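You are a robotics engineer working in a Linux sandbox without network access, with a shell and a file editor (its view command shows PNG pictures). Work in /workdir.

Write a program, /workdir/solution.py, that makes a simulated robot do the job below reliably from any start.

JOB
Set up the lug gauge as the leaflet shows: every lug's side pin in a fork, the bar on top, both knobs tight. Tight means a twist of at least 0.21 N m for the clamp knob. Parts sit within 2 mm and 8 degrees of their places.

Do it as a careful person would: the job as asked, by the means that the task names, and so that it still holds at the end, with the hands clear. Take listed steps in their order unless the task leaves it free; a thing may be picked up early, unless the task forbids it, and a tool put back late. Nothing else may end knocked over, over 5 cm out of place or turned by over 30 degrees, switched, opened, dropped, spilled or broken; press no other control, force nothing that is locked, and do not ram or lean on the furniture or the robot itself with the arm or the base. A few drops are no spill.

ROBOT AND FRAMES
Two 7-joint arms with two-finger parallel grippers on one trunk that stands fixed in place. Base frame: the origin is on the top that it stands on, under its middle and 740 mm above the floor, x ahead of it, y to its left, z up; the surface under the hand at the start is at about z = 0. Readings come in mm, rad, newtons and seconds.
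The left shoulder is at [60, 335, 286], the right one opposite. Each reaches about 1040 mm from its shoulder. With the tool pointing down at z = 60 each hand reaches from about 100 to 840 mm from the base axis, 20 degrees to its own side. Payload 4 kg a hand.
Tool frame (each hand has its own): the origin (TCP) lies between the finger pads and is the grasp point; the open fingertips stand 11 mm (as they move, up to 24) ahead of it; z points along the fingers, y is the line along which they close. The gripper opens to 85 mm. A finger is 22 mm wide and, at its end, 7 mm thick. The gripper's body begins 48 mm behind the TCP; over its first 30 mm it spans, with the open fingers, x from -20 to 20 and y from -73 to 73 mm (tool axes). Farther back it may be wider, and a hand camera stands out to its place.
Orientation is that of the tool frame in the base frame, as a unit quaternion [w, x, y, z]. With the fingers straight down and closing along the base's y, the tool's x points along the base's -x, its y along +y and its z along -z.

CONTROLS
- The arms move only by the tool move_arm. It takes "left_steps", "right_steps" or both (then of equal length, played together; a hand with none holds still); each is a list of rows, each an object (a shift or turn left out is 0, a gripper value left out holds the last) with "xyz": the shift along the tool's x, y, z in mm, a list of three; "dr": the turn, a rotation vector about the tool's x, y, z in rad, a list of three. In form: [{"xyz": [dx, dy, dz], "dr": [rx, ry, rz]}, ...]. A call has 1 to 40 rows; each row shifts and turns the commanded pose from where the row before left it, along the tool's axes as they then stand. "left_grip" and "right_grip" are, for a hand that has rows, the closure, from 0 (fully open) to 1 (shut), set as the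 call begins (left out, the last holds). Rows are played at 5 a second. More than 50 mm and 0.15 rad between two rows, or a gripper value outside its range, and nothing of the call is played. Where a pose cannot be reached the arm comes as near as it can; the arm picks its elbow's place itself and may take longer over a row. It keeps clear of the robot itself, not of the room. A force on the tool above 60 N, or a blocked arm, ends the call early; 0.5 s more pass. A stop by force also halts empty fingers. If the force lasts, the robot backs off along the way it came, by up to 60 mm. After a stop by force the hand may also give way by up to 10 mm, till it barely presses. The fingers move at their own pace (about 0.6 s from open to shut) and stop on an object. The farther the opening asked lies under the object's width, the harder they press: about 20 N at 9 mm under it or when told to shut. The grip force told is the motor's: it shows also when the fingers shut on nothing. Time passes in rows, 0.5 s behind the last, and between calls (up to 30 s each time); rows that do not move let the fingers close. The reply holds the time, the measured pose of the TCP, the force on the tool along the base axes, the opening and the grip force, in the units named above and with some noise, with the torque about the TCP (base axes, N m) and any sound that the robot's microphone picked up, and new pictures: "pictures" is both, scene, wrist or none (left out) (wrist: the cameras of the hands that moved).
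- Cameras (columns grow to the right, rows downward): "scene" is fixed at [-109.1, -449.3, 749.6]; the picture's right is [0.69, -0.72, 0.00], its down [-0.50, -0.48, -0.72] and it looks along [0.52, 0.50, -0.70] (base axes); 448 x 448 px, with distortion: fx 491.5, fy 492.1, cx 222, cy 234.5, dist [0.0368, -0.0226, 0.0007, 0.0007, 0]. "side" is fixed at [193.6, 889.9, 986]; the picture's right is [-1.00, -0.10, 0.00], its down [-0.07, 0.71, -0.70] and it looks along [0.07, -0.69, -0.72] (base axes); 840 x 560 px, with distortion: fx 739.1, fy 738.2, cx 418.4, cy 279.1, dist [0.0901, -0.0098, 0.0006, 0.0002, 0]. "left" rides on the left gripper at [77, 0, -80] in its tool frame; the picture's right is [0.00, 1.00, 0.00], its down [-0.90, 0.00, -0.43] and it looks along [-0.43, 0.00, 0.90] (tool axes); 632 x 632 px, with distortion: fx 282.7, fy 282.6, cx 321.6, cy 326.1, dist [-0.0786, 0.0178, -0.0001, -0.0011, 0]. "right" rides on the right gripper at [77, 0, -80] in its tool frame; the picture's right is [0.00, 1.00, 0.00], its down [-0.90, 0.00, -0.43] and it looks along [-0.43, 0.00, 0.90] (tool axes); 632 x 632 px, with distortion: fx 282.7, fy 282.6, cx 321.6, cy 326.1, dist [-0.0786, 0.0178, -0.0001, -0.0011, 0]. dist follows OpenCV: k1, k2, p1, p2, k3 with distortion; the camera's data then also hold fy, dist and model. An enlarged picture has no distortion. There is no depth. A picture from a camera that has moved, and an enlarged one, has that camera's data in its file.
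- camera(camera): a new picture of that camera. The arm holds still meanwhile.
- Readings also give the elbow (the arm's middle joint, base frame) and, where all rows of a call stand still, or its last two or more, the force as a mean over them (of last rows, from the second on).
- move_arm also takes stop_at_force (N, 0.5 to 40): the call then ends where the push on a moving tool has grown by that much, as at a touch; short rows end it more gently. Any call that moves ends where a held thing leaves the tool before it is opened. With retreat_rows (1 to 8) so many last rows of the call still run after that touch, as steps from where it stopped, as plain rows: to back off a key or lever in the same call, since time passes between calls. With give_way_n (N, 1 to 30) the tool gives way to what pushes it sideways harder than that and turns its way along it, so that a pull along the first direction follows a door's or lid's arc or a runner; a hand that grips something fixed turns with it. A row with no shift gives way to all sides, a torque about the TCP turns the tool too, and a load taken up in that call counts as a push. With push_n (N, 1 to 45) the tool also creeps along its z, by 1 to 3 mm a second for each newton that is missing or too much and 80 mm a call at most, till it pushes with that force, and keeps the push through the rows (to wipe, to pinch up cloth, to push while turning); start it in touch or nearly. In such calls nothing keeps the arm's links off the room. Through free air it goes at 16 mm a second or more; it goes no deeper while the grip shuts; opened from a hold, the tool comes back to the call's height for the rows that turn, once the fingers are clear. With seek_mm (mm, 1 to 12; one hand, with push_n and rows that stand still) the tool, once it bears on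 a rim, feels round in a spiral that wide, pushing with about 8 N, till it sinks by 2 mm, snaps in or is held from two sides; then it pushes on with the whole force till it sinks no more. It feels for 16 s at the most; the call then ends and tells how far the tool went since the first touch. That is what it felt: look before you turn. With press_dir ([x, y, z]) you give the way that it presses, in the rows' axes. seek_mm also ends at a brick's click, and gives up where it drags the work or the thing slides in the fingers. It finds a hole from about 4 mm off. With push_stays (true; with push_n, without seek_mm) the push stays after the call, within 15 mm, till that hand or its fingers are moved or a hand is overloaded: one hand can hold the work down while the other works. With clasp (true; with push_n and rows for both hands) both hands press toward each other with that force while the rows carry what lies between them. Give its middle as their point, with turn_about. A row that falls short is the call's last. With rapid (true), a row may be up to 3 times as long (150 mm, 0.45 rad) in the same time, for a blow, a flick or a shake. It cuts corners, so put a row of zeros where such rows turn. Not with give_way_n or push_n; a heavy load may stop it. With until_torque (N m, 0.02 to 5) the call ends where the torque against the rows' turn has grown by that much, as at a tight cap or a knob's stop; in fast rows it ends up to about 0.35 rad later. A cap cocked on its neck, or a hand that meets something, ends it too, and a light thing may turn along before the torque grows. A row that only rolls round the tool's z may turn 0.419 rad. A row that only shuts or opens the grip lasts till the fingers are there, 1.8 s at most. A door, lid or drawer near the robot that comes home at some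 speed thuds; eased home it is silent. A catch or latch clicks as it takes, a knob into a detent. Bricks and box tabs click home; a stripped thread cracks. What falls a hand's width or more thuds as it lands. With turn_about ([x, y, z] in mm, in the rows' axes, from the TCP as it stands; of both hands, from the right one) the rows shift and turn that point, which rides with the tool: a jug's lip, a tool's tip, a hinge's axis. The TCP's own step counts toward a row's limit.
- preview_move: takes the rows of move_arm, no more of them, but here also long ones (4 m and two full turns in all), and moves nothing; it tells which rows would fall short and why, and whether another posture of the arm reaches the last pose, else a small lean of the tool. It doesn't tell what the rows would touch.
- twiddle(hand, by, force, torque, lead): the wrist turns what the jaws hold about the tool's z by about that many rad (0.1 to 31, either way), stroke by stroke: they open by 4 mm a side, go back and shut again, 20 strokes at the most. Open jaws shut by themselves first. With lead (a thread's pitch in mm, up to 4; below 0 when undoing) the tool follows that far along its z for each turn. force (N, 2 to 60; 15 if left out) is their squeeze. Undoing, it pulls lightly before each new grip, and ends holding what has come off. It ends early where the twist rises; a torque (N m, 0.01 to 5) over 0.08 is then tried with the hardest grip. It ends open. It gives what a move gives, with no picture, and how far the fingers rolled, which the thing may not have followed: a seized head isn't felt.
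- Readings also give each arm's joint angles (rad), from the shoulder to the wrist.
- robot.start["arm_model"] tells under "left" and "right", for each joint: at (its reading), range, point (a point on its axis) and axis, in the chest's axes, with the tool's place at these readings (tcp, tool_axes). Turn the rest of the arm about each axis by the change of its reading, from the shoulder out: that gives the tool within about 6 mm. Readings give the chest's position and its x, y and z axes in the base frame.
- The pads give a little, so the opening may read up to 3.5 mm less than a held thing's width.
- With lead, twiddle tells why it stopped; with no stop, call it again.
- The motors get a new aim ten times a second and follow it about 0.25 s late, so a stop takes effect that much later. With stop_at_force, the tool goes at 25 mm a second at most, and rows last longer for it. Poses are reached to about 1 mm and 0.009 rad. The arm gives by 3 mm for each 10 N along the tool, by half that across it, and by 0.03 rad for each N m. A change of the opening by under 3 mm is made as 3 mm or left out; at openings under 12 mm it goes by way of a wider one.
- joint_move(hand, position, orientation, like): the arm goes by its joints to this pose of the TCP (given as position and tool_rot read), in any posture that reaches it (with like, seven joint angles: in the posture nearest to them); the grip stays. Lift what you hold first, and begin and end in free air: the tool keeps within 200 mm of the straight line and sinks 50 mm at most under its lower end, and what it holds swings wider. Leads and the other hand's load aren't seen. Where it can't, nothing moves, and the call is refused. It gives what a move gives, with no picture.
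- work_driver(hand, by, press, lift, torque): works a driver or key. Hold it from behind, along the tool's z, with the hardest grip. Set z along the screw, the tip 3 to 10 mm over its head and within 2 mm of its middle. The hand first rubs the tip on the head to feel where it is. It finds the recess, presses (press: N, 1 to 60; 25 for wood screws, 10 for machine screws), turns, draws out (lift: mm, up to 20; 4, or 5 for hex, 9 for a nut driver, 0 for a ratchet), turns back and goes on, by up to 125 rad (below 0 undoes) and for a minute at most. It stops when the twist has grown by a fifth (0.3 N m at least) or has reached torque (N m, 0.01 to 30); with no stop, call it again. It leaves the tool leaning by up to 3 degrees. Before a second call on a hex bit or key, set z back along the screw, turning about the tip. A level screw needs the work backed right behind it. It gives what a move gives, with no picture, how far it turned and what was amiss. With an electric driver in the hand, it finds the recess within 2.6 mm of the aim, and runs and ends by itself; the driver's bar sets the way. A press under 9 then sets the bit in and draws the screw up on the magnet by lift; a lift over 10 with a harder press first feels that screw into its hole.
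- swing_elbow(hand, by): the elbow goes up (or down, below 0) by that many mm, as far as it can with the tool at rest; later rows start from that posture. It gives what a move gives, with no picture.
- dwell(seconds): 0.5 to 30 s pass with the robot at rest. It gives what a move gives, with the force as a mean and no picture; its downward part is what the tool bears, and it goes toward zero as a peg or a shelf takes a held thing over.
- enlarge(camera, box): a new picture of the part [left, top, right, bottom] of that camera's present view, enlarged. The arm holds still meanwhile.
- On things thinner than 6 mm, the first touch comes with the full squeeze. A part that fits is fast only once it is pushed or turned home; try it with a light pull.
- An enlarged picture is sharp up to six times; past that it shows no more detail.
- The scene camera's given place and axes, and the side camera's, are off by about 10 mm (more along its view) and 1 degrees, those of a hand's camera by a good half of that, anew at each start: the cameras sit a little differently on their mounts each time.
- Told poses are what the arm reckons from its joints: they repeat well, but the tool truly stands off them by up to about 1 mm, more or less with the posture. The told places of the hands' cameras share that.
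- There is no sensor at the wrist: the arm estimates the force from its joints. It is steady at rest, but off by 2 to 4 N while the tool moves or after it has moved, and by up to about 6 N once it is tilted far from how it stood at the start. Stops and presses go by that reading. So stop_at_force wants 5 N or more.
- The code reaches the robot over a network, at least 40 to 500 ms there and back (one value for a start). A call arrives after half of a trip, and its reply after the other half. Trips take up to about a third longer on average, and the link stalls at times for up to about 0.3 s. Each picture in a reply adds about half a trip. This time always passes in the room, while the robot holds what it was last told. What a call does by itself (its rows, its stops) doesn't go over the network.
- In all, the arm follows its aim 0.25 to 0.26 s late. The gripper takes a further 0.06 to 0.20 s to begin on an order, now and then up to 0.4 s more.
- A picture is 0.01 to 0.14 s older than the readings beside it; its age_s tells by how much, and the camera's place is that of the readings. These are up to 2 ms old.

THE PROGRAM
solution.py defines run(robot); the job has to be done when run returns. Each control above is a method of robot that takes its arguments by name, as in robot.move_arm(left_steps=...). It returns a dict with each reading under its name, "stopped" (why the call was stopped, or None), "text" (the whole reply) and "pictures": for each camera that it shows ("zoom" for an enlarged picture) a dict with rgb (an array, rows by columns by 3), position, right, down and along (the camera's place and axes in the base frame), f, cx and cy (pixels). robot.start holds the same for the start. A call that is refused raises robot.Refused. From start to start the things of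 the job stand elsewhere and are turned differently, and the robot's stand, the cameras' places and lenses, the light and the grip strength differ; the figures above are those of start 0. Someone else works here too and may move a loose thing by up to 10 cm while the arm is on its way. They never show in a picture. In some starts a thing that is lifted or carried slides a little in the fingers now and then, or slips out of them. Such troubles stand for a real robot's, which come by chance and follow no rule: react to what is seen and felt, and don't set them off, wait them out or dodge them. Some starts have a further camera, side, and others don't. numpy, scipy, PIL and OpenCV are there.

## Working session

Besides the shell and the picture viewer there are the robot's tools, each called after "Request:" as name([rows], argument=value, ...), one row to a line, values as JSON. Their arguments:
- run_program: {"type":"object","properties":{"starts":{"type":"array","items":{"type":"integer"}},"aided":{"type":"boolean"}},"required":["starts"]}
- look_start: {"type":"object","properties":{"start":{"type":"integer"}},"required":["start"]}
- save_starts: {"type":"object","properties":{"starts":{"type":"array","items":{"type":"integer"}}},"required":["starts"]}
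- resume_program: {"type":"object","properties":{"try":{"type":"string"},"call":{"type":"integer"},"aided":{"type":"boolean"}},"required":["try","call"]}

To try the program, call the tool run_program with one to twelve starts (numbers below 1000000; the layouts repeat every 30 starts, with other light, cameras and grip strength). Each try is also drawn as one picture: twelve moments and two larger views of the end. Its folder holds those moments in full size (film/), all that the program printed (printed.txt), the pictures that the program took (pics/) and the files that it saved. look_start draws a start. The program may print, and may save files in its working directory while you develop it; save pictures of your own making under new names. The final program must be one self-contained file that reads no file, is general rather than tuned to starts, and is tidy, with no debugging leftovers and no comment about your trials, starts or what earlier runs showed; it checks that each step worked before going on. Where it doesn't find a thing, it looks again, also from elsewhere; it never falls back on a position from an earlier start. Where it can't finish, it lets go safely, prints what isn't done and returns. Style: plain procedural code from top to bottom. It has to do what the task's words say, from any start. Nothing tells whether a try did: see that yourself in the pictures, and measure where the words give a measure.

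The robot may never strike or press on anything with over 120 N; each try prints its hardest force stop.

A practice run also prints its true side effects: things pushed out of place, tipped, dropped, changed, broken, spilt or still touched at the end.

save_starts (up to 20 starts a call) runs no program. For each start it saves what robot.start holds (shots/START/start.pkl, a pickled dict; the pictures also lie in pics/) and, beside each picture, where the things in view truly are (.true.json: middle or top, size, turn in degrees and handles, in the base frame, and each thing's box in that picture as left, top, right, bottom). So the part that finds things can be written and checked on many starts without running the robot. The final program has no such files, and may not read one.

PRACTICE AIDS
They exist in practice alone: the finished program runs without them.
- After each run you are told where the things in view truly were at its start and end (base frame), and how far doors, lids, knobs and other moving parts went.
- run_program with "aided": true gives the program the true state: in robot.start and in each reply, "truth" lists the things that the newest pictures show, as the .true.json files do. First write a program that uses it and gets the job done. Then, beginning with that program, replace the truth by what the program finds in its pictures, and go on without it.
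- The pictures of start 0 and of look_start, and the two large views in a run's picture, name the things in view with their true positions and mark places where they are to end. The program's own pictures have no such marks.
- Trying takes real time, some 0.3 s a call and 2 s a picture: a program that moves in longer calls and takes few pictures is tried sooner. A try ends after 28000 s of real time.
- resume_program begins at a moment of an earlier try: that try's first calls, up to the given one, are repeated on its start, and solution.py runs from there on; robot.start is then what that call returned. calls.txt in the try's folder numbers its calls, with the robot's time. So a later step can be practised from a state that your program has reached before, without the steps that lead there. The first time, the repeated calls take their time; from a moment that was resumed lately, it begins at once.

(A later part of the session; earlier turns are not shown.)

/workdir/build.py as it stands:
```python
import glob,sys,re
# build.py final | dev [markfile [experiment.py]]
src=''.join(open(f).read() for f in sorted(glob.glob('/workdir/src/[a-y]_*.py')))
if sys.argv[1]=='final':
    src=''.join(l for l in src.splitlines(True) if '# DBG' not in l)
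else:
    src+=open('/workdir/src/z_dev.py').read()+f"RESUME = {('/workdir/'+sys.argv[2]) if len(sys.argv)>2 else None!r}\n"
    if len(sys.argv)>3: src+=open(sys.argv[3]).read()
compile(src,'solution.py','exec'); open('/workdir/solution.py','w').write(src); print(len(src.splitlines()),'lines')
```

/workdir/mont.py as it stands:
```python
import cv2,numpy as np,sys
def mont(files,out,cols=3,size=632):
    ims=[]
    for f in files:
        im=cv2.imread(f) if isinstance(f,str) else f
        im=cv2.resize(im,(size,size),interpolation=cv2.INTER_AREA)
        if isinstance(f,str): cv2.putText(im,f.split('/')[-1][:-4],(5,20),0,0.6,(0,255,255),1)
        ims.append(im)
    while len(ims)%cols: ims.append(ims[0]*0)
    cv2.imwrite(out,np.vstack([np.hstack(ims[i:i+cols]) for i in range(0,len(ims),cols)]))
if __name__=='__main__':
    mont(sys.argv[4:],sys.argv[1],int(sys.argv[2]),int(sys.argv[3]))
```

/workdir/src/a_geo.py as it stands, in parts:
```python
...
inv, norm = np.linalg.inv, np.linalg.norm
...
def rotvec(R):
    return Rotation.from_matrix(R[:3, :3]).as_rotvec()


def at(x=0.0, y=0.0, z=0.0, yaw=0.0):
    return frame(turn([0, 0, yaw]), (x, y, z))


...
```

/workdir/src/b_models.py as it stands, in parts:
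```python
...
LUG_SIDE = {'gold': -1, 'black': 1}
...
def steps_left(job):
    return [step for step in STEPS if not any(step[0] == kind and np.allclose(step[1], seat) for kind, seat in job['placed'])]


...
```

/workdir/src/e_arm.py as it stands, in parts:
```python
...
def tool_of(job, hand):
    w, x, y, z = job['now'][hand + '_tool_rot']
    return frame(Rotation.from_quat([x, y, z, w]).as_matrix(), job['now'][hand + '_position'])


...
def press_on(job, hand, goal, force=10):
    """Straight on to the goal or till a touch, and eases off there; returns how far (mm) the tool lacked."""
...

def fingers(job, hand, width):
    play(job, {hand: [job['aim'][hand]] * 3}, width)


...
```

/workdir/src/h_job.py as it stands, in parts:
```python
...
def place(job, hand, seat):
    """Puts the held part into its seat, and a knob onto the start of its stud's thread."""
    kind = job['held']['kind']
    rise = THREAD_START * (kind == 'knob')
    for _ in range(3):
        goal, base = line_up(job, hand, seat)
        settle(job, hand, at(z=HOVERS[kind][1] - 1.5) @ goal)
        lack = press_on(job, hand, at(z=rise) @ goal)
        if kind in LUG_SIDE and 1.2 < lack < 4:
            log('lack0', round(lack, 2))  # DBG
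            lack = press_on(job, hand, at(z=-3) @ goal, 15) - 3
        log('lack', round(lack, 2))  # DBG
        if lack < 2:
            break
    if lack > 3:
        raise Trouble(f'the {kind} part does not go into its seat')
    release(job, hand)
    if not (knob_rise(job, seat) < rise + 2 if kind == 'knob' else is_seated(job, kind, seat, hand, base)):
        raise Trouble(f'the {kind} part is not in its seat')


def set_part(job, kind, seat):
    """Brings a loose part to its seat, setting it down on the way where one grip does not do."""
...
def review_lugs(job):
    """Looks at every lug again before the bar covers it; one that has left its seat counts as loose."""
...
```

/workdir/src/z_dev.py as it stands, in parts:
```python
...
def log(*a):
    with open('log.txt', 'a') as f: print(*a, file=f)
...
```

```bash
cd /workdir && for s in 29 20; do echo "#### $s"; awk '/===== bar/{p=1} p' runs/019_start$s/log.txt | grep -v "^seated\|shares\|^survey" | cut -c1-190 | head -75; done
```

```text
#### 29
===== bar 358.7
close bar right [426.7  22.4  18.6  89.7   0.4] 0.55
plan right 0.0 pitch 0 tcp [ 0.    0.   26.19] open 28 twist 0.79 0.54 span 519.0
pregrasp [0.17 0.36 0.26] [-0.08  0.06 -0.03] 0.55
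  press [ 0.46  0.11 -0.5 ] [-1. -3. -1.] [0.7, -0.4, -0.4]
grip 18.0 37.3 [0.6, -0.4, -0.1]
hover 40 held [ 0.67 -0.11 -0.09] [-0.06 -0.05  0.04] 0.47 base [-1.52  1.45 -0.15] -0.09 0.72 18.0
hover 28 held [-0.2   0.01  0.01] [-0.03  0.02 -0.  ] 0.51 base [-0.18  0.01  0.05] 0.01 0.67 18.0
  settle [-0.01  0.21 -0.66] [-1.  1. -4.]
STOP stopped in row 1 (right hand): the force on the tool changed by as much as was asked; the commanded pose now lies on the row's line, as far along as the tool got 388.9
  press [  0.22   0.26 -25.06] [-1.  1. -4.] [0.4, -0.9, 0.7]
lack 25.06
hover 40 held [-1.26  0.01  0.26] [-0.06  0.06  0.01] 0.52 base [-1.81  1.05  0.11] -0.09 0.71 18.0
hover 28 held [-1.81 -0.01  0.13] [-0.06  0.26  0.01] 0.51 base [ 0.04  0.18 -0.29] 0.01 0.67 18.0
  settle [0.37 0.83 0.02] [-2. -0.  4.]
  settle [0.26 0.73 0.02] [-2. -0.  4.]
  settle [ 0.18 -0.47 -0.57] [-2. -0.  4.]
STOP stopped in row 1 (right hand): the force on the tool changed by as much as was asked; the commanded pose now lies on the row's line, as far along as the tool got 397.1
  press [ -0.72  -0.26 -12.97] [-1.  1.  4.] [0.7, -0.5, 0.5]
lack 12.97
hover 40 held [ 0.79  0.08 -2.3 ] [ 0.01  3.72 -0.01] 0.38 base [-1.79  1.16 -0.2 ] -0.1 0.72 18.0
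hover 28 held [-0.36 -0.01  0.32] [-0.    0.46  0.03] 0.41 base [ 0.16  0.3  -0.09] 0.01 0.68 18.0
  settle [-0.52  0.07  0.84] [ 1.  6. -5.]
STOP stopped in row 1 (right hand): the force on the tool changed by as much as was asked; the commanded pose now lies on the row's line, as far along as the tool got 402.9
  press [ -0.79  -0.05 -14.69] [ 4.  1. -3.] [-1.1, 0.0, 1.2]
lack 14.7
TROUBLE the bar part does not go into its seat 402.9
STOP stopped in row 2 (right hand): the force on the tool changed by as much as was asked; the commanded pose now lies on the row's line, as far along as the tool got 407.3
  press [-0.32 -0.25 -4.63] [-1. -3.  3.] [0.6, 0.4, 1.6]
base [314.8  23.6  26.4  85.6   0. ] [0.42, 0.43, 0.28]
base [312.9  22.8  26.7  86.6   0. ] [0.59, 0.6, 0.6, 0.42, 0.59, 0.59]
base [312.9  22.8  26.6  86.6   0. ] [0.51]
mark step 277 d 71
===== bar 436.4
close bar right [385.9  39.3  10.2  89.1   2.2] 0.81
plan right 0.4 pitch 0 tcp [ 0.    0.   26.19] open 28 twist 0.72 0.54 span 509.0
pregrasp [0.29 0.06 0.26] [ 0.01 -0.12 -0.01] 0.83
  press [-0.09  0.03  0.41] [ 2. -3.  1.] [0.5, 1.8, 0.2]
grip 18.0 37.9 [0.5, 1.9, 0.6]
hover 40 held [-0.27 -0.19  0.34] [-0.08 -0.18  0.04] 0.74 base [-0.02  0.44  0.03] -0.12 0.69 18.0
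hover 28 held [-0.01 -0.04 -0.04] [-0.01  0.02  0.01] 0.68 base [-0.1   0.05 -0.22] -0.03 0.67 18.0
  settle [-0.3   0.64 -0.2 ] [-0. -1.  0.]
  settle [ 0.47  0.19 -0.2 ] [-0. -1.  0.]
  press [-0.05 -0.18 -0.7 ] [ 1. -2. -1.] [0.1, -0.9, 3.3]
lack 0.7
mark step 306 d 83
===== knob 478.0
close knob right [ 381.4 -242.1    9.7   16.7    0.9] 0.67
plan right 0.0 pitch 0 tcp [ 0.   0.  29.6] open 38.8 twist -1.29 -0.57 span 337.0
pregrasp [0.08 0.37 0.29] [-0.5   0.26 -0.33] 0.72
  press [-0.16 -0.01  0.53] [ 3. -6.  3.] [0.7, -0.3, 0.5]
grip 28.8 38.2 [2.2, 0.6, -0.2]
hover 40 held [-0.44 -0.02  0.41] [ 0.28 -0.06 -0.06] 0.68 base [-0.22  0.29  0.04] 0.04 0.44 28.8
hover 19 held [-0.05 -0.01  0.05] [ 0.11 -0.03 -0.06] 0.72 base [-0.16  0.15 -0.55] 0.11 0.44 28.8
  settle [0.16 0.43 0.24] [ 0. -2. -1.]
  press [ 0.03  0.1  -0.46] [ 0. -2. -3.] [-1.2, -0.8, 1.8]
lack 0.46
rise right - [-0.17 -0.01  7.06] 0.66 bar [-0.02  1.03  0.41] 0.71 505.5
mark step 327 d 89
===== knob 505.5
close knob left [355.8 292.2  10.3  -6.1   1. ] 0.64
plan left 0.0 pitch 0 tcp [ 0.   0.  29.6] open 38.8 twist -1.26 0.83 span 301.0
pregrasp [-1.01 -0.72  0.04] [-0.68  0.46  0.06] 0.71
  press [-0.04  0.51  0.09] [-1.  2. -0.] [-0.4, 0.3, -0.3]
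grip 28.8 37.4 [-0.5, 0.0, 0.1]
hover 40 held [-1.1  -0.02  0.58] [ 0.03 -0.78  0.04] 0.69 base [1.86 0.53 2.49] 0.21 0.46 28.8
hover 19 held [-0.07 -0.02  0.11] [ 0.08 -0.04  0.05] 0.69 base [-0.47 -0.04 -0.26] 0.01 0.47 28.8
  settle [-0.07 -0.44  0.06] [ 2. -3.  2.]
STOP stopped in row 2 (left hand): the force on the tool changed by as much as was asked; the commanded pose now lies on the row's line, as far along as the tool got 533.1
  press [-0.13 -0.26 -4.44] [ 2. -3.  2.] [-0.3, 0.4, 0.8]
lack 4.44
hover 40 held [ 0.09  0.02 -0.25] [ 0.03 -0.45 -0.01] 0.67 base [1.66 0.51 2.34] 0.22 0.45 28.8
hover 19 held [ 0.08 -0.02 -0.11] [0.17 1.09 0.03] 0.73 base [-0.42 -0.28 -0.17] 0.02 0.48 28.8
  settle [-0.48  0.02  0.31] [-5.  1.  3.]
STOP stopped in row 2 (left hand): the force on the tool changed by as much as was asked; the commanded pose now lies on the row's line, as far along as the tool got 538.7
#### 20
===== bar 353.7
close bar right [422.8 -69.1  18.2  90.1   0.5] 0.89
plan right 0.0 pitch 0 tcp [ 0.    0.   26.19] open 28 twist 0.95 0.82 span 457.0
pregrasp [-0.6  -0.19 -0.02] [ 0.38 -0.19 -0.04] 0.86
  press [-0.28 -0.37 -0.11] [2. 4. 1.] [-0.8, -1.6, 1.1]
grip 18.0 21.5 [-0.7, -2.6, 1.6]
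hover 40 held [-0.63 -0.02  0.12] [-0.06 -0.11 -0.1 ] 0.73 base [-0.11  1.36  0.25] -0.0 0.71 18.0
hover 28 held [-0.19 -0.02  0.35] [-0.09 -0.13  0.02] 0.73 base [ 0.02  0.08 -0.25] -0.0 0.72 18.0
  settle [ 0.47  0.12 -0.36] [ 0. -4. -3.]
STOP stopped in row 1 (right hand): the force on the tool changed by as much as was asked; the commanded pose now lies on the row's line, as far along as the tool got 388.8
  press [  0.19   0.36 -24.16] [ 2. -2. -1.] [0.8, -3.2, -1.3]
lack 24.16
hover 40 held [ 0.2  -0.   -0.41] [ 0.    0.5  -0.05] 0.74 base [-0.03  1.46  0.12] -0.0 0.7 18.0
hover 28 held [-0.24  0.03  0.36] [-0.03 -0.07 -0.01] 0.73 base [-0.04 -0.21  0.06] 0.0 0.71 18.0
  settle [-0.15 -0.19  0.56] [-0. -2. -2.]
STOP stopped in row 1 (right hand): the force on the tool changed by as much as was asked; the commanded pose now lies on the row's line, as far along as the tool got 396.0
  press [ -0.23  -0.22 -10.24] [-3. -2. -2.] [-0.4, -2.5, 1.2]
lack 10.24
hover 40 held [ 0.22 -0.02 -0.45] [-0.04  0.41  0.05] 0.75 base [0.   1.54 0.25] 0.01 0.71 18.0
hover 28 held [-0.23 -0.01  0.3 ] [-0.03 -0.19  0.02] 0.75 base [-0.04 -0.05 -0.33] 0.01 0.72 18.0
  settle [-0.09 -0.47  0.25] [-3.  0. -3.]
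STOP stopped in row 1 (right hand): the force on the tool changed by as much as was asked; the commanded pose now lies on the row's line, as far along as the tool got 403.3
  press [-0.51  0.39 -9.75] [ 0.  0. -1.] [-0.3, -3.5, 0.3]
lack 9.75
TROUBLE the bar part does not go into its seat 403.3
  press [ 1.21 -0.39 -2.28] [1. 1. 3.] [0.4, -0.9, 3.8]
base [336.1 -68.8  26.9 -90.1   0. ] [0.62, 0.62, 0.34]
base [335.7 -68.6  26.1 -90.    0. ] [0.6, 0.6, 0.6, 0.6, 0.6, 0.6]
base [335.7 -68.6  26.3 -90.    0. ] [0.52]
mark step 254 d 67
===== bar 438.3
close bar right [271.1 -52.3  10.2  90.1   0.6] 0.85
plan right 1.5 pitch 0 tcp [ 0.    0.   26.19] open 24 twist 0.65 0.82 span 359.0
pregrasp [-0.54 -0.34 -0.04] [ 0.27 -0.25 -0.02] 0.86
  press [-0.14 -0.05  0.16] [ 4.  3. -1.] [-0.2, -2.5, 0.3]
grip 18.0 21.7 [0.5, -0.1, -0.8]
hover 40 held [-0.67 -0.07 -0.09] [-0.09 -0.04 -0.12] 0.73 base [-0.28 -0.15  0.17] -0.0 0.7 18.0
hover 28 held [-0.26  0.04  0.47] [-0.06 -0.14 -0.  ] 0.73 base [ 0.15 -0.26 -0.33] 0.05 0.7 18.0
  settle [-0.1   0.17 -0.18] [-3. -1. -4.]
  press [-0.5  -0.23 -0.48] [-3. -1. -1.] [0.6, -5.8, 1.2]
lack 0.48
mark step 282 d 79
===== knob 485.5
close knob right [ 279.6 -346.1    9.5    9.4    0.4] 0.67
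plan right 0.9 pitch -7 tcp [ 2.31 -0.62 29.46] open 38.8 twist -0.03 -0.63 span 267.0
pregrasp [-0.17  0.09  0.26] [-0.02 -0.17  0.  ] 0.71
  press [-0.03 -0.28  0.01] [-2. -3.  3.] [-0.1, -3.5, 0.9]
grip 28.8 22.3 [0.1, -3.3, 1.5]
hover 40 held [-0.48  0.08  0.03] [-0.22  0.26  0.04] 0.79 base [-0.61 -0.23 -0.46] 0.55 0.35 28.8
hover 19 held [ 0.02  0.01 -0.  ] [-0.06  0.02 -0.03] 0.8 base [0.1  0.02 0.42] 0.07 0.36 28.8
  settle [ 0.02  0.16 -0.26] [-1. -3.  3.]
  press [ 0.04  0.89 -0.17] [-1. -3.  3.] [0.4, -4.2, 0.1]
lack 0.16
rise right - [-0.16 -0.39  7.6 ] 0.57 bar [-0.43 -0.01  0.14] 0.79 517.8
mark step 304 d 85
===== knob 517.8
close knob left [339.  285.3  -0.1  -4.2   0.5] 0.58
plan left 0.0 pitch 0 tcp [ 0.   0.  29.6] open 38.8 twist -1.2 -1.28 span 290.0
pregrasp [-0.15 -0.24  0.12] [-0.27 -0.07  0.39] 0.72
  press [ 0.07 -0.26  0.05] [ 3. -2. -2.] [-0.7, 0.3, 0.7]
grip 28.8 21.4 [-0.3, 0.3, 0.8]
hover 40 held [-0.17  0.02  0.54] [0.02 0.91 0.03] 0.75 base [-0.41 -0.66 -1.46] 0.15 0.47 28.8
hover 19 held [ 0.03  0.01 -0.03] [ 0.01  0.11 -0.01] 0.77 base [-0.6  -0.06  0.55] -0.03 0.47 28.8
  settle [-0.21  0.16  0.1 ] [-2.  1. -5.]
  settle [-0.08  0.02 -0.11] [-0.  2.  4.]
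  press [-0.09 -0.55 -1.  ] [2. 3. 4.] [-0.9, -2.5, 0.3]
lack 1.01
rise left + [ 0.29 -0.14  7.3 ] 0.69 bar [-0.99 -0.88  0.1 ] 0.75 561.6
mark clamp 328 d 91
rise left + [0.31 0.03 7.38] 0.69 bar [-0.25  0.23  0.15] 0.74 563.8
  settle [-0.21 -0.04  0.15] [-0.  3. -2.]
twiddle 18.0 0.15 [0.5  0.96 3.04] ['time_s: 632.3', 'fingers rolled: 16.93', 'strokes: 6']
rise left - [0.41 0.03 7.62] 0.53 bar [ 0.44 -0.    0.06] 0.78 649.1
  settle [ 0.15 -0.55  0.08] [-0. -0. -2.]
twiddle 18.0 0.15 [0.36 0.66 2.88] ['time_s: 718.3', 'fingers rolled: 17.104', 'strokes: 6']
```

```bash
cd /workdir && ls runs/019_start29 | grep "jpg" | sed -n 70,100p | tr '\n' ' '; python mont.py /tmp/m1.png 2 700 runs/019_start29/d075_*.jpg runs/019_start29/d076_*.jpg runs/019_start29/d093_*.jpg runs/019_start29/d094_*.jpg; grep -n "mark" runs/019_start20/log.txt | tr '\n' ';'
```

```text
d070_base_base.jpg d071_base_base.jpg d072_seated_gold.jpg d073_seated_gold.jpg d074_seated_gold.jpg d075_seated_black.jpg d076_seated_black.jpg d077_seated_black.jpg d078_close_bar.jpg d079_close_bar.jpg d080_pre_bar.jpg d081_hover_bar.jpg d082_hover_bar.jpg d083_seated_bar.jpg d084_close_knob.jpg d085_close_knob.jpg d086_pre_knob.jpg d087_hover_knob.jpg d088_hover_knob.jpg d089_rise_knob.jpg d090_close_knob.jpg d091_close_knob.jpg d092_pre_knob.jpg d093_hover_knob.jpg d094_hover_knob.jpg d095_hover_knob.jpg d096_hover_knob.jpg d097_hover_knob.jpg d098_hover_knob.jpg d099_base_base.jpg d100_base_base.jpg 20:mark step 20 d 2;33:mark step 43 d 8;46:mark step 64 d 14;59:mark step 85 d 20;76:mark step 109 d 26;89:mark step 129 d 32;102:mark step 151 d 38;117:mark step 175 d 44;130:mark step 196 d 50;170:mark step 254 d 67;189:mark step 282 d 79;202:mark step 304 d 85;216:mark clamp 328 d 91;249:mark down 389 d 101;
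```

View /tmp/m1.png

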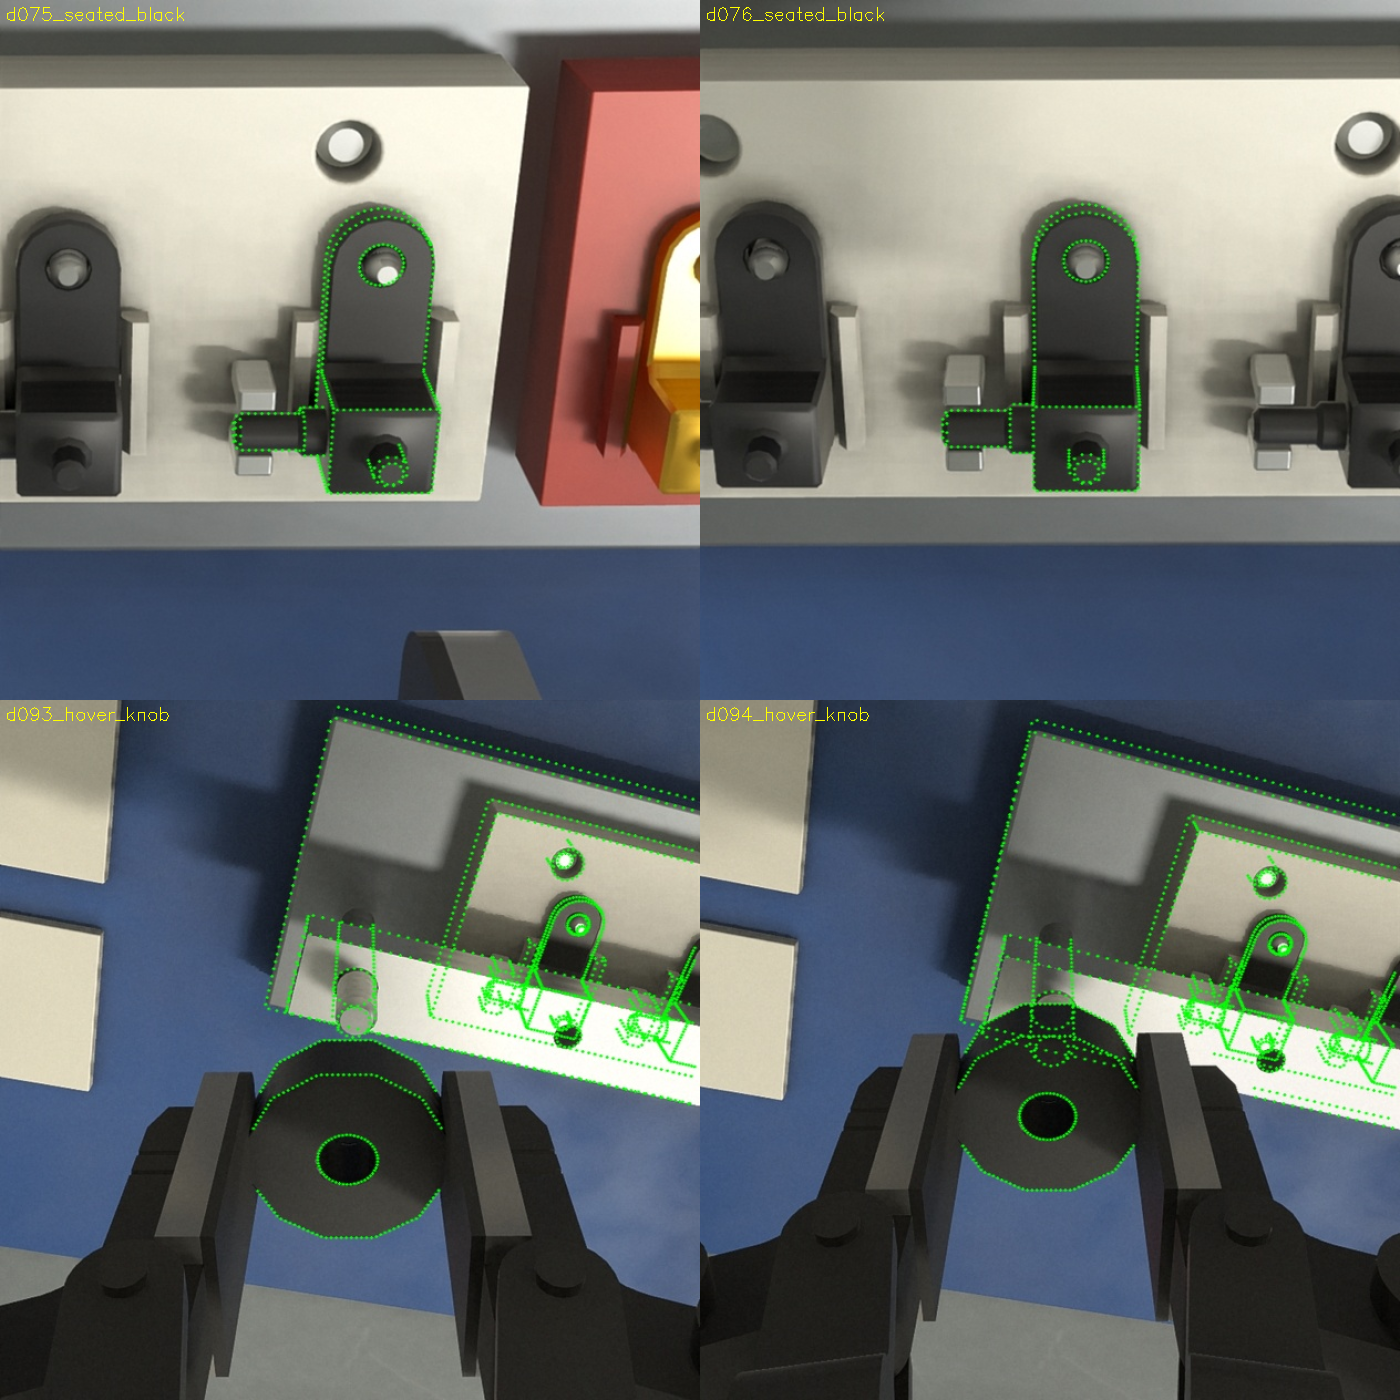

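```bash
cd /workdir && for s in 1 21 0; do echo "#### $s"; awk '/===== bar/{p=1} /mark clamp/{p=0} p' runs/019_start$s/log.txt | grep  "^hover\|^lack\|^TROUBLE\|^plan\|^rise\|press\|=====\|^grip" | cut -c1-150 | head -64; done
```

```text
#### 1
===== bar 297.7
plan right 0.0 pitch 0 tcp [ 0.    0.   26.19] open 28 twist 0.93 0.83 span 532.0
  press [ 0.38  0.14 -0.13] [ 1. -5.  2.] [0.1, 0.4, -1.1]
grip 17.8 41.0 [0.1, 0.3, -0.8]
hover 40 held [ 0.03 -0.11  0.22] [-0.05  0.15  0.23] 0.59 base [-0.47  1.34 -0.28] 0.11 0.72 17.8
hover 28 held [-0.    0.05 -0.09] [-0.03  0.14 -0.04] 0.62 base [-0.13 -0.17  0.05] 0.01 0.7 17.8
  press [ 0.27  0.02 -1.11] [-1. 10. -1.] [1.6, 0.2, 0.3]
lack 1.11
===== knob 325.4
plan right 0.1 pitch 0 tcp [ 0.   0.  29.6] open 38.8 twist -1.2 -1.7 span 389.0
  press [-0.28 -0.16  0.14] [-4.  2.  2.] [0.9, 0.5, -0.6]
grip 28.7 40.7 [1.6, 0.5, 1.0]
hover 40 held [ 0.05  0.06 -0.07] [0.18 0.75 0.01] 0.71 base [-2.12  2.61 -0.81] 0.19 0.54 28.7
hover 19 held [-0.17  0.01  0.19] [ 0.4  -1.09  0.01] 0.71 base [-0.07 -0.22 -0.72] 0.1 0.54 28.7
  press [ 0.2  -0.19 -1.  ] [-2. -1. -2.] [1.1, -0.1, 0.5]
lack 1.0
rise right - [-0.1  -0.1   7.53] 0.59 bar [-1.62  1.76  0.68] 0.72 353.6
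===== knob 353.6
plan left 0.5 pitch -7 tcp [ 2.31 -0.62 29.46] open 38.8 twist 0.19 -0.25 span 278.0
  press [ 1.07 -0.61  0.45] [-0.  3.  3.] [2.4, -1.3, 0.6]
grip 28.7 41.0 [2.6, -1.2, 0.7]
hover 40 held [-0.35 -0.03  0.51] [-0.31  0.09  0.09] 0.76 base [ 1.42 -1.86 -0.18] 0.12 0.54 28.7
hover 19 held [-0.06  0.01  0.06] [-0.13 -0.06  0.  ] 0.77 base [-0.31  0.32  0.11] 0.02 0.55 28.7
  press [-1.24 -0.04 -5.98] [ 4. -1. -0.] [1.4, 2.0, 0.9]
lack 6.08
hover 40 held [-0.01  0.   -0.06] [ 0.   -0.27 -0.04] 0.75 base [ 1.27 -1.88 -0.11] 0.1 0.54 28.7
hover 19 held [ 0.   -0.02  0.03] [-0.05 -0.01 -0.01] 0.76 base [-0.02  0.2   0.14] 0.03 0.54 28.7
  press [-0.07 -0.27 -6.41] [-5. -3. -1.] [0.4, 1.1, 0.5]
lack 6.39
hover 40 held [-0.05  0.   -0.1 ] [ 0.02 -0.23 -0.05] 0.76 base [ 1.26 -1.74 -0.1 ] 0.12 0.53 28.7
hover 19 held [ 0.07  0.02 -0.05] [-0.02  0.03 -0.  ] 0.76 base [-0.02  0.19  0.08] 0.01 0.54 28.7
  press [-0.35  0.35 -6.68] [-3. -0.  1.] [0.1, -0.4, 1.4]
lack 6.68
TROUBLE the knob part does not go into its seat 388.8
  press [-0.28  0.18 -2.41] [-4. -3. -6.] [-1.0, 0.5, 1.9]
===== knob 422.4
plan left 0.0 pitch 0 tcp [ 0.   0.  29.6] open 38.8 twist -0.18 -1.31 span 396.0
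  press [-0.15 -0.02 -0.03] [ 4. -3. -2.] [1.5, 0.9, 2.0]
grip 28.7 40.1 [0.3, 0.1, 1.7]
hover 40 held [-1.03 -0.04  0.23] [ 0.05  0.64 -0.01] 0.74 base [-0.6  -0.3   0.38] 0.29 0.33 28.7
hover 19 held [ 0.01  0.01 -0.  ] [ 0.02  0.09 -0.04] 0.74 base [ 0.2   0.1  -0.41] -0.02 0.33 28.7
  press [ 0.12 -0.89 -6.58] [ 1. -2.  1.] [-0.9, -0.4, 1.8]
lack 6.59
hover 40 held [-0.02 -0.02 -0.11] [-0.07 -0.1   0.01] 0.73 base [-0.48  0.91 -0.45] 0.23 0.38 28.7
hover 19 held [0.01 0.01 0.  ] [-0.05  0.11 -0.01] 0.75 base [-0.04  0.13 -1.25] 0.66 0.33 28.7
  press [-0.12 -0.07 -1.25] [-4.  1.  3.] [0.7, 1.2, 2.9]
lack 1.25
rise left + [ 0.19 -0.22  7.78] 0.57 bar [-0.19  1.36  0.06] 0.75 461.1
#### 21
===== bar 476.5
plan right 0.0 pitch 0 tcp [ 0.    0.   26.19] open 28 twist 0.78 0.66 span 519.0
  press [-0.1  -0.25 -0.22] [ 2.  3. -3.] [-0.7, 0.1, 0.3]
grip 18.0 43.8 [-1.0, -0.2, 0.3]
hover 40 held [ 0.27 -0.14  0.42] [-0.04 -0.02  0.19] 0.81 base [-0.11  1.03  0.51] 0.05 0.76 18.0
hover 28 held [ 0.06 -0.01  0.02] [-0.01  0.   -0.  ] 0.83 base [-0.28  0.04 -0.25] -0.02 0.7 18.0
  press [ 0.17 -0.24 -0.99] [-6. -1.  3.] [-0.2, 1.7, -0.1]
lack 0.99
===== knob 508.9
plan right 0.0 pitch 0 tcp [ 0.   0.  29.6] open 38.8 twist -1.41 -1.31 span 295.0
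  press [ 0.03 -0.39 -0.35] [-0.  4.  4.] [0.7, 0.3, 0.5]
grip 28.8 43.2 [0.7, 0.3, 0.7]
hover 40 held [-0.38  0.03  0.42] [ 0.03  0.33 -0.13] 0.78 base [-0.51  0.28  0.6 ] 0.06 0.43 28.8
hover 19 held [-0.1  -0.01  0.12] [ 0.02 -0.15 -0.1 ] 0.78 base [-0.4  -0.01 -0.04] -0.02 0.45 28.8
  press [-0.23 -0.24  0.15] [2. 3. 3.] [2.4, 0.1, -2.3]
lack -0.15
rise right - [-0.25 -0.15  7.43] 0.58 bar [-0.96  0.83  0.59] 0.73 537.8
===== knob 537.8
plan left 1.3 pitch -15 tcp [ 4.9  -1.31 28.93] open 38.8 twist -0.01 -0.27 span 281.0
  press [-0.07 -0.32 -0.07] [ 3. -1.  2.] [0.3, -0.2, 0.4]
grip 28.8 44.2 [0.3, -0.3, 0.4]
hover 40 held [-0.12 -0.03 -1.99] [ 0.04 -0.75  0.02] 0.75 base [ 0.82 -1.27  0.13] 0.13 0.45 28.8
hover 19 held [-0.    0.01  0.02] [-0.06  0.01 -0.01] 0.74 base [0.02 0.31 0.15] 0.09 0.49 28.8
  press [-1.   -0.   -5.77] [-2. -2.  3.] [0.5, -0.3, 0.8]
lack 5.84
hover 40 held [ 0.03  0.   -0.15] [-0.02 -0.08  0.05] 0.77 base [ 0.68 -1.43  0.11] 0.14 0.46 28.8
hover 19 held [-0.04  0.    0.05] [ 0.02 -0.03  0.01] 0.74 base [0.29 0.57 0.66] 0.09 0.51 28.8
  press [-1.18  0.11 -5.51] [2. 1. 2.] [0.7, 0.5, -0.3]
lack 5.64
hover 40 held [-0.03  0.   -0.05] [-0.02 -0.17  0.02] 0.77 base [ 0.58 -1.22 -0.05] 0.1 0.45 28.8
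hover 19 held [ 0.02  0.   -0.02] [-0.03  0.02  0.03] 0.76 base [0.21 0.05 0.21] 0.11 0.49 28.8
  press [-1.39  0.34 -6.07] [ 4. -1.  4.] [0.2, 1.1, 1.1]
lack 6.22
TROUBLE the knob part does not go into its seat 576.5
  press [-0.31 -0.31 -1.83] [ 1. -2. -1.] [-0.4, 1.4, 1.2]
===== knob 608.5
plan left 0.0 pitch 0 tcp [ 0.   0.  29.6] open 38.8 twist -0.24 -1.36 span 386.0
  press [-0.16  0.21 -0.4 ] [-0. -1.  2.] [0.5, 0.6, 0.7]
grip 28.8 43.9 [0.6, 0.6, 0.7]
hover 40 held [-0.99 -0.01  0.69] [ 0.09  0.56 -0.09] 0.74 base [-0.43  1.02 -1.81] 0.17 0.47 28.8
hover 19 held [ 0.04 -0.02 -0.04] [ 0.09  0.03 -0.02] 0.75 base [0.07 0.39 0.14] 0.05 0.39 28.8
  press [-0.13 -0.43 -0.76] [ 5.  3. -2.] [1.6, -0.7, 2.2]
lack 0.76
rise left + [ 0.23 -0.19  7.25] 0.64 bar [0.03 1.   0.01] 0.77 642.6
#### 0
===== bar 414.1
plan left 0.0 pitch 0 tcp [ 0.    0.   26.19] open 28 twist -0.8 -0.68 span 513.0
  press [-0.36 -0.1   0.04] [ 0. -5. -2.] [1.8, 1.6, 1.7]
grip 17.9 19.4 [1.6, 1.9, 1.9]
hover 40 held [-0.34 -0.11  0.59] [-0.01 -0.05  0.16] 0.78 base [ 0.09 -0.68  0.48] -0.06 0.72 17.9
hover 28 held [-0.21  0.04  0.24] [ 0.02 -0.05 -0.01] 0.77 base [0.01 0.04 0.09] -0.03 0.67 17.9
  press [-0.25  0.36 -9.03] [ 3.  1. -2.] [0.4, 1.9, 0.0]
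lack 9.03
hover 40 held [ 0.18 -0.06 -0.47] [-0.04  0.39  0.07] 0.77 base [-0.07 -0.51  0.48] -0.09 0.69 17.9
hover 28 held [-0.21  0.05  0.34] [-0.02 -0.11 -0.01] 0.77 base [ 0.   -0.37 -0.09] 0.0 0.68 17.9
  press [-0.59  0.24 -9.44] [-4.  0. -1.] [0.2, 0.1, -0.1]
lack 9.44
hover 40 held [ 0.15 -0.03 -0.37] [-0.04  0.52 -0.  ] 0.77 base [-0.04 -0.5   0.5 ] -0.07 0.72 17.9
hover 28 held [-0.02  0.04  0.1 ] [-0.   -0.01 -0.02] 0.77 base [ 0.31 -0.2   0.02] -0.0 0.69 17.9
  press [-0.44  0.15 -9.17] [-1. -1. -1.] [0.2, 1.0, -0.5]
lack 9.18
TROUBLE the bar part does not go into its seat 456.7
  press [-0.25 -0.26 -2.48] [ 1.  1. -0.] [-0.9, 0.9, 3.7]
===== bar 488.2
plan left 1.5 pitch 0 tcp [ 0.    0.   26.19] open 24 twist -0.55 -0.68 span 402.0
  press [-0.11 -0.11 -0.41] [-4.  1. -3.] [0.4, 1.6, 0.7]
grip 17.9 19.8 [-0.1, 1.6, 1.3]
hover 40 held [ 0.02 -0.08  0.71] [-0.03 -0.04  0.13] 0.76 base [-0.02 -0.5   0.08] -0.07 0.7 17.9
hover 28 held [-0.03  0.01  0.06] [-0.   -0.02 -0.01] 0.78 base [0.17 0.12 0.03] -0.03 0.68 17.9
  press [-0.2   0.04 -0.32] [-2. -3. -3.] [-1.6, 2.7, 1.8]
lack 0.32
===== knob 530.8
plan right 0.0 pitch 0 tcp [ 0.   0.  29.6] open 38.8 twist -1.21 -1.26 span 374.0
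  press [-0.88  0.66  0.38] [ 3.  1. -3.] [-0.6, -1.8, -0.4]
grip 28.9 19.8 [-0.4, -1.7, -0.2]
hover 40 held [0.02 0.07 0.35] [ 0.08  0.21 -0.01] 0.77 base [-0.89  0.18 -1.68] -0.01 0.5 28.9
hover 19 held [-0.1  -0.    0.08] [-0.01 -0.12  0.03] 0.77 base [-0.12  0.15 -0.01] -0.01 0.55 28.9
  press [ 0.21 -0.15 -1.14] [-5.  5. -1.] [0.4, -3.1, 3.8]
lack 1.14
rise right - [0.15 0.19 7.91] 0.58 bar [-0.07 -0.    0.38] 0.79 568.8
===== knob 568.8
plan left 2.6 pitch 0 tcp [ 3.94  1.05 29.17] open 38.8 twist -1.33 -1.32 span 284.0
  press [0.25 0.14 0.09] [-3. -3. -0.] [0.2, 0.2, 1.1]
grip 30.4 19.4 [0.5, 0.6, 1.1]
TROUBLE the part is not between the fingers 589.0
===== knob 618.9
plan left 2.6 pitch 0 tcp [ 3.94  1.05 29.17] open 38.8 twist -1.33 -1.32 span 285.0
  press [ 0.27 -0.04 -0.55] [ 2. -3. -2.] [-0.1, 0.1, 0.1]
grip 30.0 19.7 [-0.7, -0.2, 0.4]
hover 40 held [-1.37 -0.21  1.45] [ 0.43 -1.38 -0.01] 0.25 base [ 0.   -0.14 -0.58] 0.1 0.42 30.0
TROUBLE the part or its seat is not as expected 643.5
  press [-0.3  -0.37 -4.15] [-3.  1. -1.] [0.2, 0.9, 0.5]
===== knob 676.8
plan left 0.0 pitch 0 tcp [ 0.   0.  29.6] open 38.8 twist -0.23 -1.32 span 388.0
  press [ 0.29  0.52 -0.58] [-5. -2.  5.] [2.2, 0.9, 1.6]
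grip 28.9 19.7 [1.9, 1.0, 1.5]
hover 40 held [-0.22  0.01  0.48] [ 0.09  0.45 -0.01] 0.74 base [-0.11 -0.35 -1.01] 0.07 0.43 28.9
hover 19 held [ 0.03  0.   -0.05] [-0.01  0.08 -0.03] 0.75 base [0.23 0.29 0.02] 0.24 0.37 28.9
  press [-0.09  0.7   0.21] [-4. -4.  1.] [-0.8, 1.9, 1.0]
lack -0.21
rise left + [-0.12 -0.02  7.85] 0.63 bar [0.12 0.01 0.02] 0.75 710.6
```

```bash
cd /workdir && for s in 1 21 0; do grep -A1 "^mark step" runs/019_start$s/log.txt | grep -v "^--" | paste - - | awk '{printf "%s:%s  ", $3, $7}'; echo; done; awk '/===== black/{p=1} /===== bar/{p=0} p' runs/019_start1/log.txt | grep -v "settle" | cut -c1-150
python - <<'EOF'
def sub(f, old, new):
    s=open(f).read(); assert s.count(old)==1, (f, s.count(old), old[:60]); open(f,'w').write(s.replace(old,new))
sub('/workdir/src/e_arm.py','def fingers(job','''def feel_in(job, hand, goal, force):
    """Presses down and feels round for the way in; returns how far (mm) the tool then stands above the goal."""
    down = -job['aim'][hand][2, :3]
    job['now'] = job['robot'].move_arm(**{hand + '_steps': [{}] * 3}, push_n=force, seek_mm=3, press_dir=down.tolist())
    job['aim'][hand] = tool_of(job, hand)
    e = inv(goal) @ tool_of(job, hand)  # DBG
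    log('  feel', e[:3, 3], (rotvec(e) * 1000).round(), job['now'][hand + '_wrist_force'], job['now']['stopped'], [l for l in job['now']['text'].split('\\n') if not l.startswith(('left_', 'right_', 'chest'))])  # DBG
    return (tool_of(job, hand) - goal)[2, 3]


def fingers(job''')
sub('/workdir/src/h_job.py','''        if kind in LUG_SIDE and 1.2 < lack < 4:
            log('lack0', round(lack, 2))  # DBG
            lack = press_on(job, hand, at(z=-3) @ goal, 15) - 3
''','''        if lack > 1.6:
            log('lack0', round(lack, 2))  # DBG
            lack = feel_in(job, hand, at(z=rise) @ goal, 10)
''')
EOF
cat > x1.py <<'EOF'
def experiment(job):
    for _ in range(NSTEP):
        kind, seat = steps_left(job)[0]
        log('=====', kind, job['now']['time_s'])
        if kind == 'bar': review_lugs(job)
        set_part(job, kind, seat)
NSTEP = 1
EOF
python build.py dev runs/019_start20/mark196.pkl x1.py
```

```text
20:red  43:white  65:gold  86:gold  107:gold  129:black  151:black  176:black  218:bar  246:knob  267:knob  318:knob  
19:red  42:white  64:gold  85:gold  106:gold  127:black  149:black  169:black  213:black  258:bar  287:knob  308:knob  358:knob  
20:red  43:white  77:white  100:gold  124:gold  147:gold  172:black  196:black  222:black  244:bar  306:bar  335:knob  362:knob  393:knob  428:knob  
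===== black 196.0
close black right [ 465.  -167.8    9.1  -86.2    0.3] 0.59
plan right 2.6 pitch 0 tcp [ 0.  0. 29.] open 17 twist -0.33 -2.29 span 444.0
pregrasp [-0.15  0.32  0.15] [-0.13 -0.13  0.23] 0.65
  press [0.37 0.01 0.25] [ 1.  0. -1.] [0.5, 0.5, -0.5]
grip 10.1 41.3 [0.7, 0.4, -0.2]
hover 20 held [0.19 0.09 0.17] [ 0.29 -0.16 -0.15] 0.69 base [-1.08  2.7  -0.39] 0.33 0.66 10.1
hover 8 held [-0.08 -0.01  0.16] [ 0.05  0.07 -0.01] 0.66 base [-0.13 -0.18 -0.37] 0.06 0.65 10.1
  press [-0.05  0.05 -0.09] [-4. -4.  2.] [1.2, -0.6, 0.3]
lack 0.09
seated [ 0.11 -0.12  0.03] [ 0.18  0.14 -0.22] 0.66
mark step 151 d 38
===== black 225.8
close black right [ 375.6 -194.9   13.9  165.4    0.1] 0.68
plan right 1.7 pitch 0 tcp [ 0.  0. 29.] open 17 twist 0.9 0.91 span 351.0
pregrasp [ 0.81 -0.63  0.16] [-0.02 -0.01 -0.06] 0.68
  press [ 0.07 -0.26  0.21] [ 1. -2.  1.] [1.3, 1.1, 1.4]
grip 10.1 40.6 [1.4, 1.2, 1.7]
hover 20 held [0.16 0.14 0.46] [-0.18 -0.3   0.05] 0.76 base [-0.63  1.08 -0.53] 0.28 0.64 10.1
hover 8 held [-0.03 -0.    0.08] [-0.06  0.01  0.01] 0.75 base [-0.08  0.03  0.03] 0.02 0.61 10.1
  press [ 0.27 -0.03 -2.13] [ 0. -1. -3.] [-0.6, -0.5, 3.2]
lack0 2.13
  press [ 0.44  0.28 -4.83] [ 2. -3. -1.] [-1.9, -1.4, 10.7]
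lack 1.83
seated [0.08 0.12 0.11] [-0.15  0.22  0.34] 0.68
mark step 176 d 44
===== black 255.2
close black right [ 313.8 -196.7   13.3 -168.6    0.2] 0.66
plan right 1.7 pitch 0 tcp [ 0.  0. 29.] open 17 twist 1.27 0.98 span 297.0
pregrasp [ 1.12 -0.27  0.27] [-0.01 -0.21 -0.06] 0.72
  press [-0.36 -0.02 -0.24] [ 0.  3. -2.] [0.7, -0.7, -0.6]
grip 10.1 40.7 [0.8, -0.6, -0.4]
hover 20 held [ 0.24  0.14 -0.34] [-0.04 -0.12 -0.02] 0.76 base [-0.49  0.96 -0.61] 0.18 0.63 10.1
hover 8 held [-0.05 -0.    0.08] [ 0.01 -0.01  0.07] 0.75 base [-0.21 -0.15 -0.03] 0.03 0.57 10.1
  press [-0.25  0.29 -2.39] [-1. -3. -2.] [-0.1, -1.1, 6.7]
lack0 2.4
  press [-0.13  0.3  -5.19] [-2. -1. -2.] [-2.2, -0.9, 12.7]
lack 2.2
hover 20 held [ 0.06  0.01 -0.07] [-0.04 -0.05 -0.02] 0.74 base [-0.56  0.77 -0.55] 0.1 0.62 10.1
hover 8 held [-0.04 -0.    0.08] [-0.02 -0.    0.05] 0.75 base [ 0.03 -0.02 -0.21] -0.0 0.59 10.1
  press [-0.1  -0.28 -2.42] [-2. -4. -3.] [0.3, -0.7, 7.5]
lack0 2.42
  press [ 0.02 -0.28 -5.42] [-2. -4. -3.] [-0.5, -1.4, 11.9]
lack 2.42
hover 20 held [ 0.02 -0.   -0.05] [ 0.01  0.11 -0.06] 0.75 base [-0.61  0.68 -0.46] -0.01 0.62 10.1
hover 8 held [-0.05 -0.01  0.1 ] [-0.06 -0.06  0.  ] 0.75 base [ 0.02 -0.04 -0.21] -0.02 0.57 10.1
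  press [-0.37  0.02 -2.28] [-3. -3.  4.] [-0.6, -0.8, 5.0]
lack0 2.27
  press [-0.25  0.02 -5.18] [-4. -4.  4.] [-1.3, -1.3, 11.2]
lack 2.18
seated [ 0.17  0.07 -0.09] [ 0.56  0.22 -0.09] 0.64
mark step 218 d 54
1464 lines
```

Request:
resume_program(try="019_start20", call=196)

```text
start 20: the program ran to its end; ended at 411 s after 30 calls; force stops 0; side effects: none; picture: runs/020_start20/film.png
truly, at the start (base frame, mm): gauge base middle [335.0, -70.0, 42.0], turned -90.0 degrees; plated lug middle [386.0, 135.0, 22.0], turned 166.0 degrees; plated lug middle [322.0, 135.0, 22.0], turned -160.0 degrees; plated lug middle [430.0, 115.0, 18.0], turned -169.0 degrees; nest block middle [171.0, 128.0, 20.0], turned 13.0 degrees; plated lug middle [362.0, -269.0, 24.0], turned 6.0 degrees; plated lug middle [254.0, -73.0, 18.0], turned 180.0 degrees; plated lug middle [424.0, -248.0, 18.0], turned 141.0 degrees; nest block middle [234.0, -164.0, 20.0], turned -59.0 degrees; gauge bar middle [422.0, -70.0, 23.0], turned -90.0 degrees; clamp knob middle [339.0, 285.0, 8.0], turned 146.0 degrees; clamp knob middle [279.0, -346.0, 18.0], turned 99.0 degrees; gauge leaflet middle [571.0, -72.0, 133.0], turned -91.0 degrees; gauge kit board middle [310.0, -70.0, 9.0], turned -90.0 degrees
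truly, at the end (base frame, mm): gauge base middle [335.0, -70.0, 42.0], turned -90.0 degrees; plated lug middle [336.0, 18.0, 46.0], turned -180.0 degrees; plated lug middle [335.0, -15.0, 46.0], turned 180.0 degrees; plated lug middle [335.0, -48.0, 46.0], turned -180.0 degrees; nest block middle [333.0, -15.0, 36.0], turned -90.0 degrees; plated lug middle [335.0, -125.0, 46.0], turned -179.0 degrees; plated lug middle [335.0, -158.0, 46.0], turned -180.0 degrees; plated lug middle [335.0, -92.0, 46.0], turned -179.0 degrees; nest block middle [332.0, -125.0, 36.0], turned -90.0 degrees; gauge bar middle [344.0, -70.0, 55.0], turned -90.0 degrees; clamp knob middle [339.0, 285.0, 8.0], turned 146.0 degrees; clamp knob middle [279.0, -346.0, 18.0], turned 99.0 degrees; gauge kit board middle [310.0, -70.0, 9.0], turned -90.0 degrees; gauge leaflet middle [571.0, -72.0, 133.0], turned -91.0 degrees; white tray middle [555.0, 480.0, 15.0], turned -90.0 degrees
```

```bash
cd /workdir; ls runs | tail -3; grep -v "^seated" runs/020_start20/log.txt | cut -c1-700; grep -c feel_in src/*.py
```

```text
019_start6
019_start8
020_start20
===== bar 353.7
close bar right [422.9 -69.2  17.7  90.1   0.4] 0.87
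plan right 0.0 pitch 0 tcp [ 0.    0.   26.19] open 28 twist 0.94 0.82 span 457.0
pregrasp [-0.63 -0.28  0.26] [ 0.34 -0.2  -0.07] 0.85
  press [-0.07 -0.27  0.07] [ 0. -0. -2.] [0.1, -2.1, 0.7]
grip 18.0 21.9 [0.0, -2.5, 0.5]
hover 40 held [-0.45 -0.07 -0.17] [-0.05  0.09 -0.05] 0.72 base [-0.1   1.46  0.15] -0.01 0.71 18.0
hover 28 held [-0.31  0.03  0.43] [-0.06 -0.21 -0.  ] 0.73 base [-0.11 -0.28 -0.25] 0.0 0.71 18.0
  settle [ 0.22 -0.15  0.15] [ 2. -4. -1.]
STOP stopped in row 1 (right hand): the force on the tool changed by as much as was asked; the commanded pose now lies on the row's line, as far along as the tool got 389.0
  press [-0.05  0.73 -9.35] [ 2. -4. -1.] [-0.8, -3.4, -2.5]
lack0 9.35
  feel [-0.49  0.65  1.75] [ 10.  -9. -18.] [-5.4, -2.7, 8.2] None ['time_s: 407.0', "right joints allow a turn about the tool's z of: [5.061, -3.316]", 'the right tool went since the first touch: [0.1, -0.4, -2.2]']
lack -1.75
END 226 calls 142 s real 2 s cpu
src/a_geo.py:0
src/b_models.py:0
src/c_vis.py:0
src/d_find.py:0
src/e_arm.py:1
src/f_survey.py:0
src/g_plan.py:0
src/h_job.py:1
src/z_dev.py:0
```

```bash
cd /workdir && grep "^seated" runs/020_start20/log.txt | tail -1; grep -n "mark step" runs/019_start21/log.txt | tail -3; ls runs/019_start21/*hover_knob.jpg | tr '\n' ' '; echo; ls runs/019_start1/*hover_knob.jpg | tr '\n' ' '; a=($(ls runs/019_start21/*hover_knob.jpg)); b=($(ls runs/019_start1/*hover_knob.jpg)); python mont.py /tmp/m1.png 2 750 ${a[2]} ${a[3]} ${b[2]} ${b[3]}
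```

```text
seated [-0.7   0.09  0.41] [-0.11 -0.07  0.26] 0.84
170:mark step 287 d 83
183:mark step 308 d 89
216:mark step 358 d 100
runs/019_start21/d087_hover_knob.jpg runs/019_start21/d088_hover_knob.jpg runs/019_start21/d093_hover_knob.jpg runs/019_start21/d094_hover_knob.jpg runs/019_start21/d095_hover_knob.jpg runs/019_start21/d096_hover_knob.jpg runs/019_start21/d097_hover_knob.jpg runs/019_start21/d098_hover_knob.jpg runs/019_start21/d104_hover_knob.jpg runs/019_start21/d105_hover_knob.jpg 
runs/019_start1/d070_hover_knob.jpg runs/019_start1/d071_hover_knob.jpg runs/019_start1/d076_hover_knob.jpg runs/019_start1/d077_hover_knob.jpg runs/019_start1/d078_hover_knob.jpg runs/019_start1/d079_hover_knob.jpg runs/019_start1/d080_hover_knob.jpg runs/019_start1/d081_hover_knob.jpg runs/019_start1/d087_hover_knob.jpg runs/019_start1/d088_hover_knob.jpg runs/019_start1/d089_hover_knob.jpg runs/019_start1/d090_hover_knob.jpg 
```

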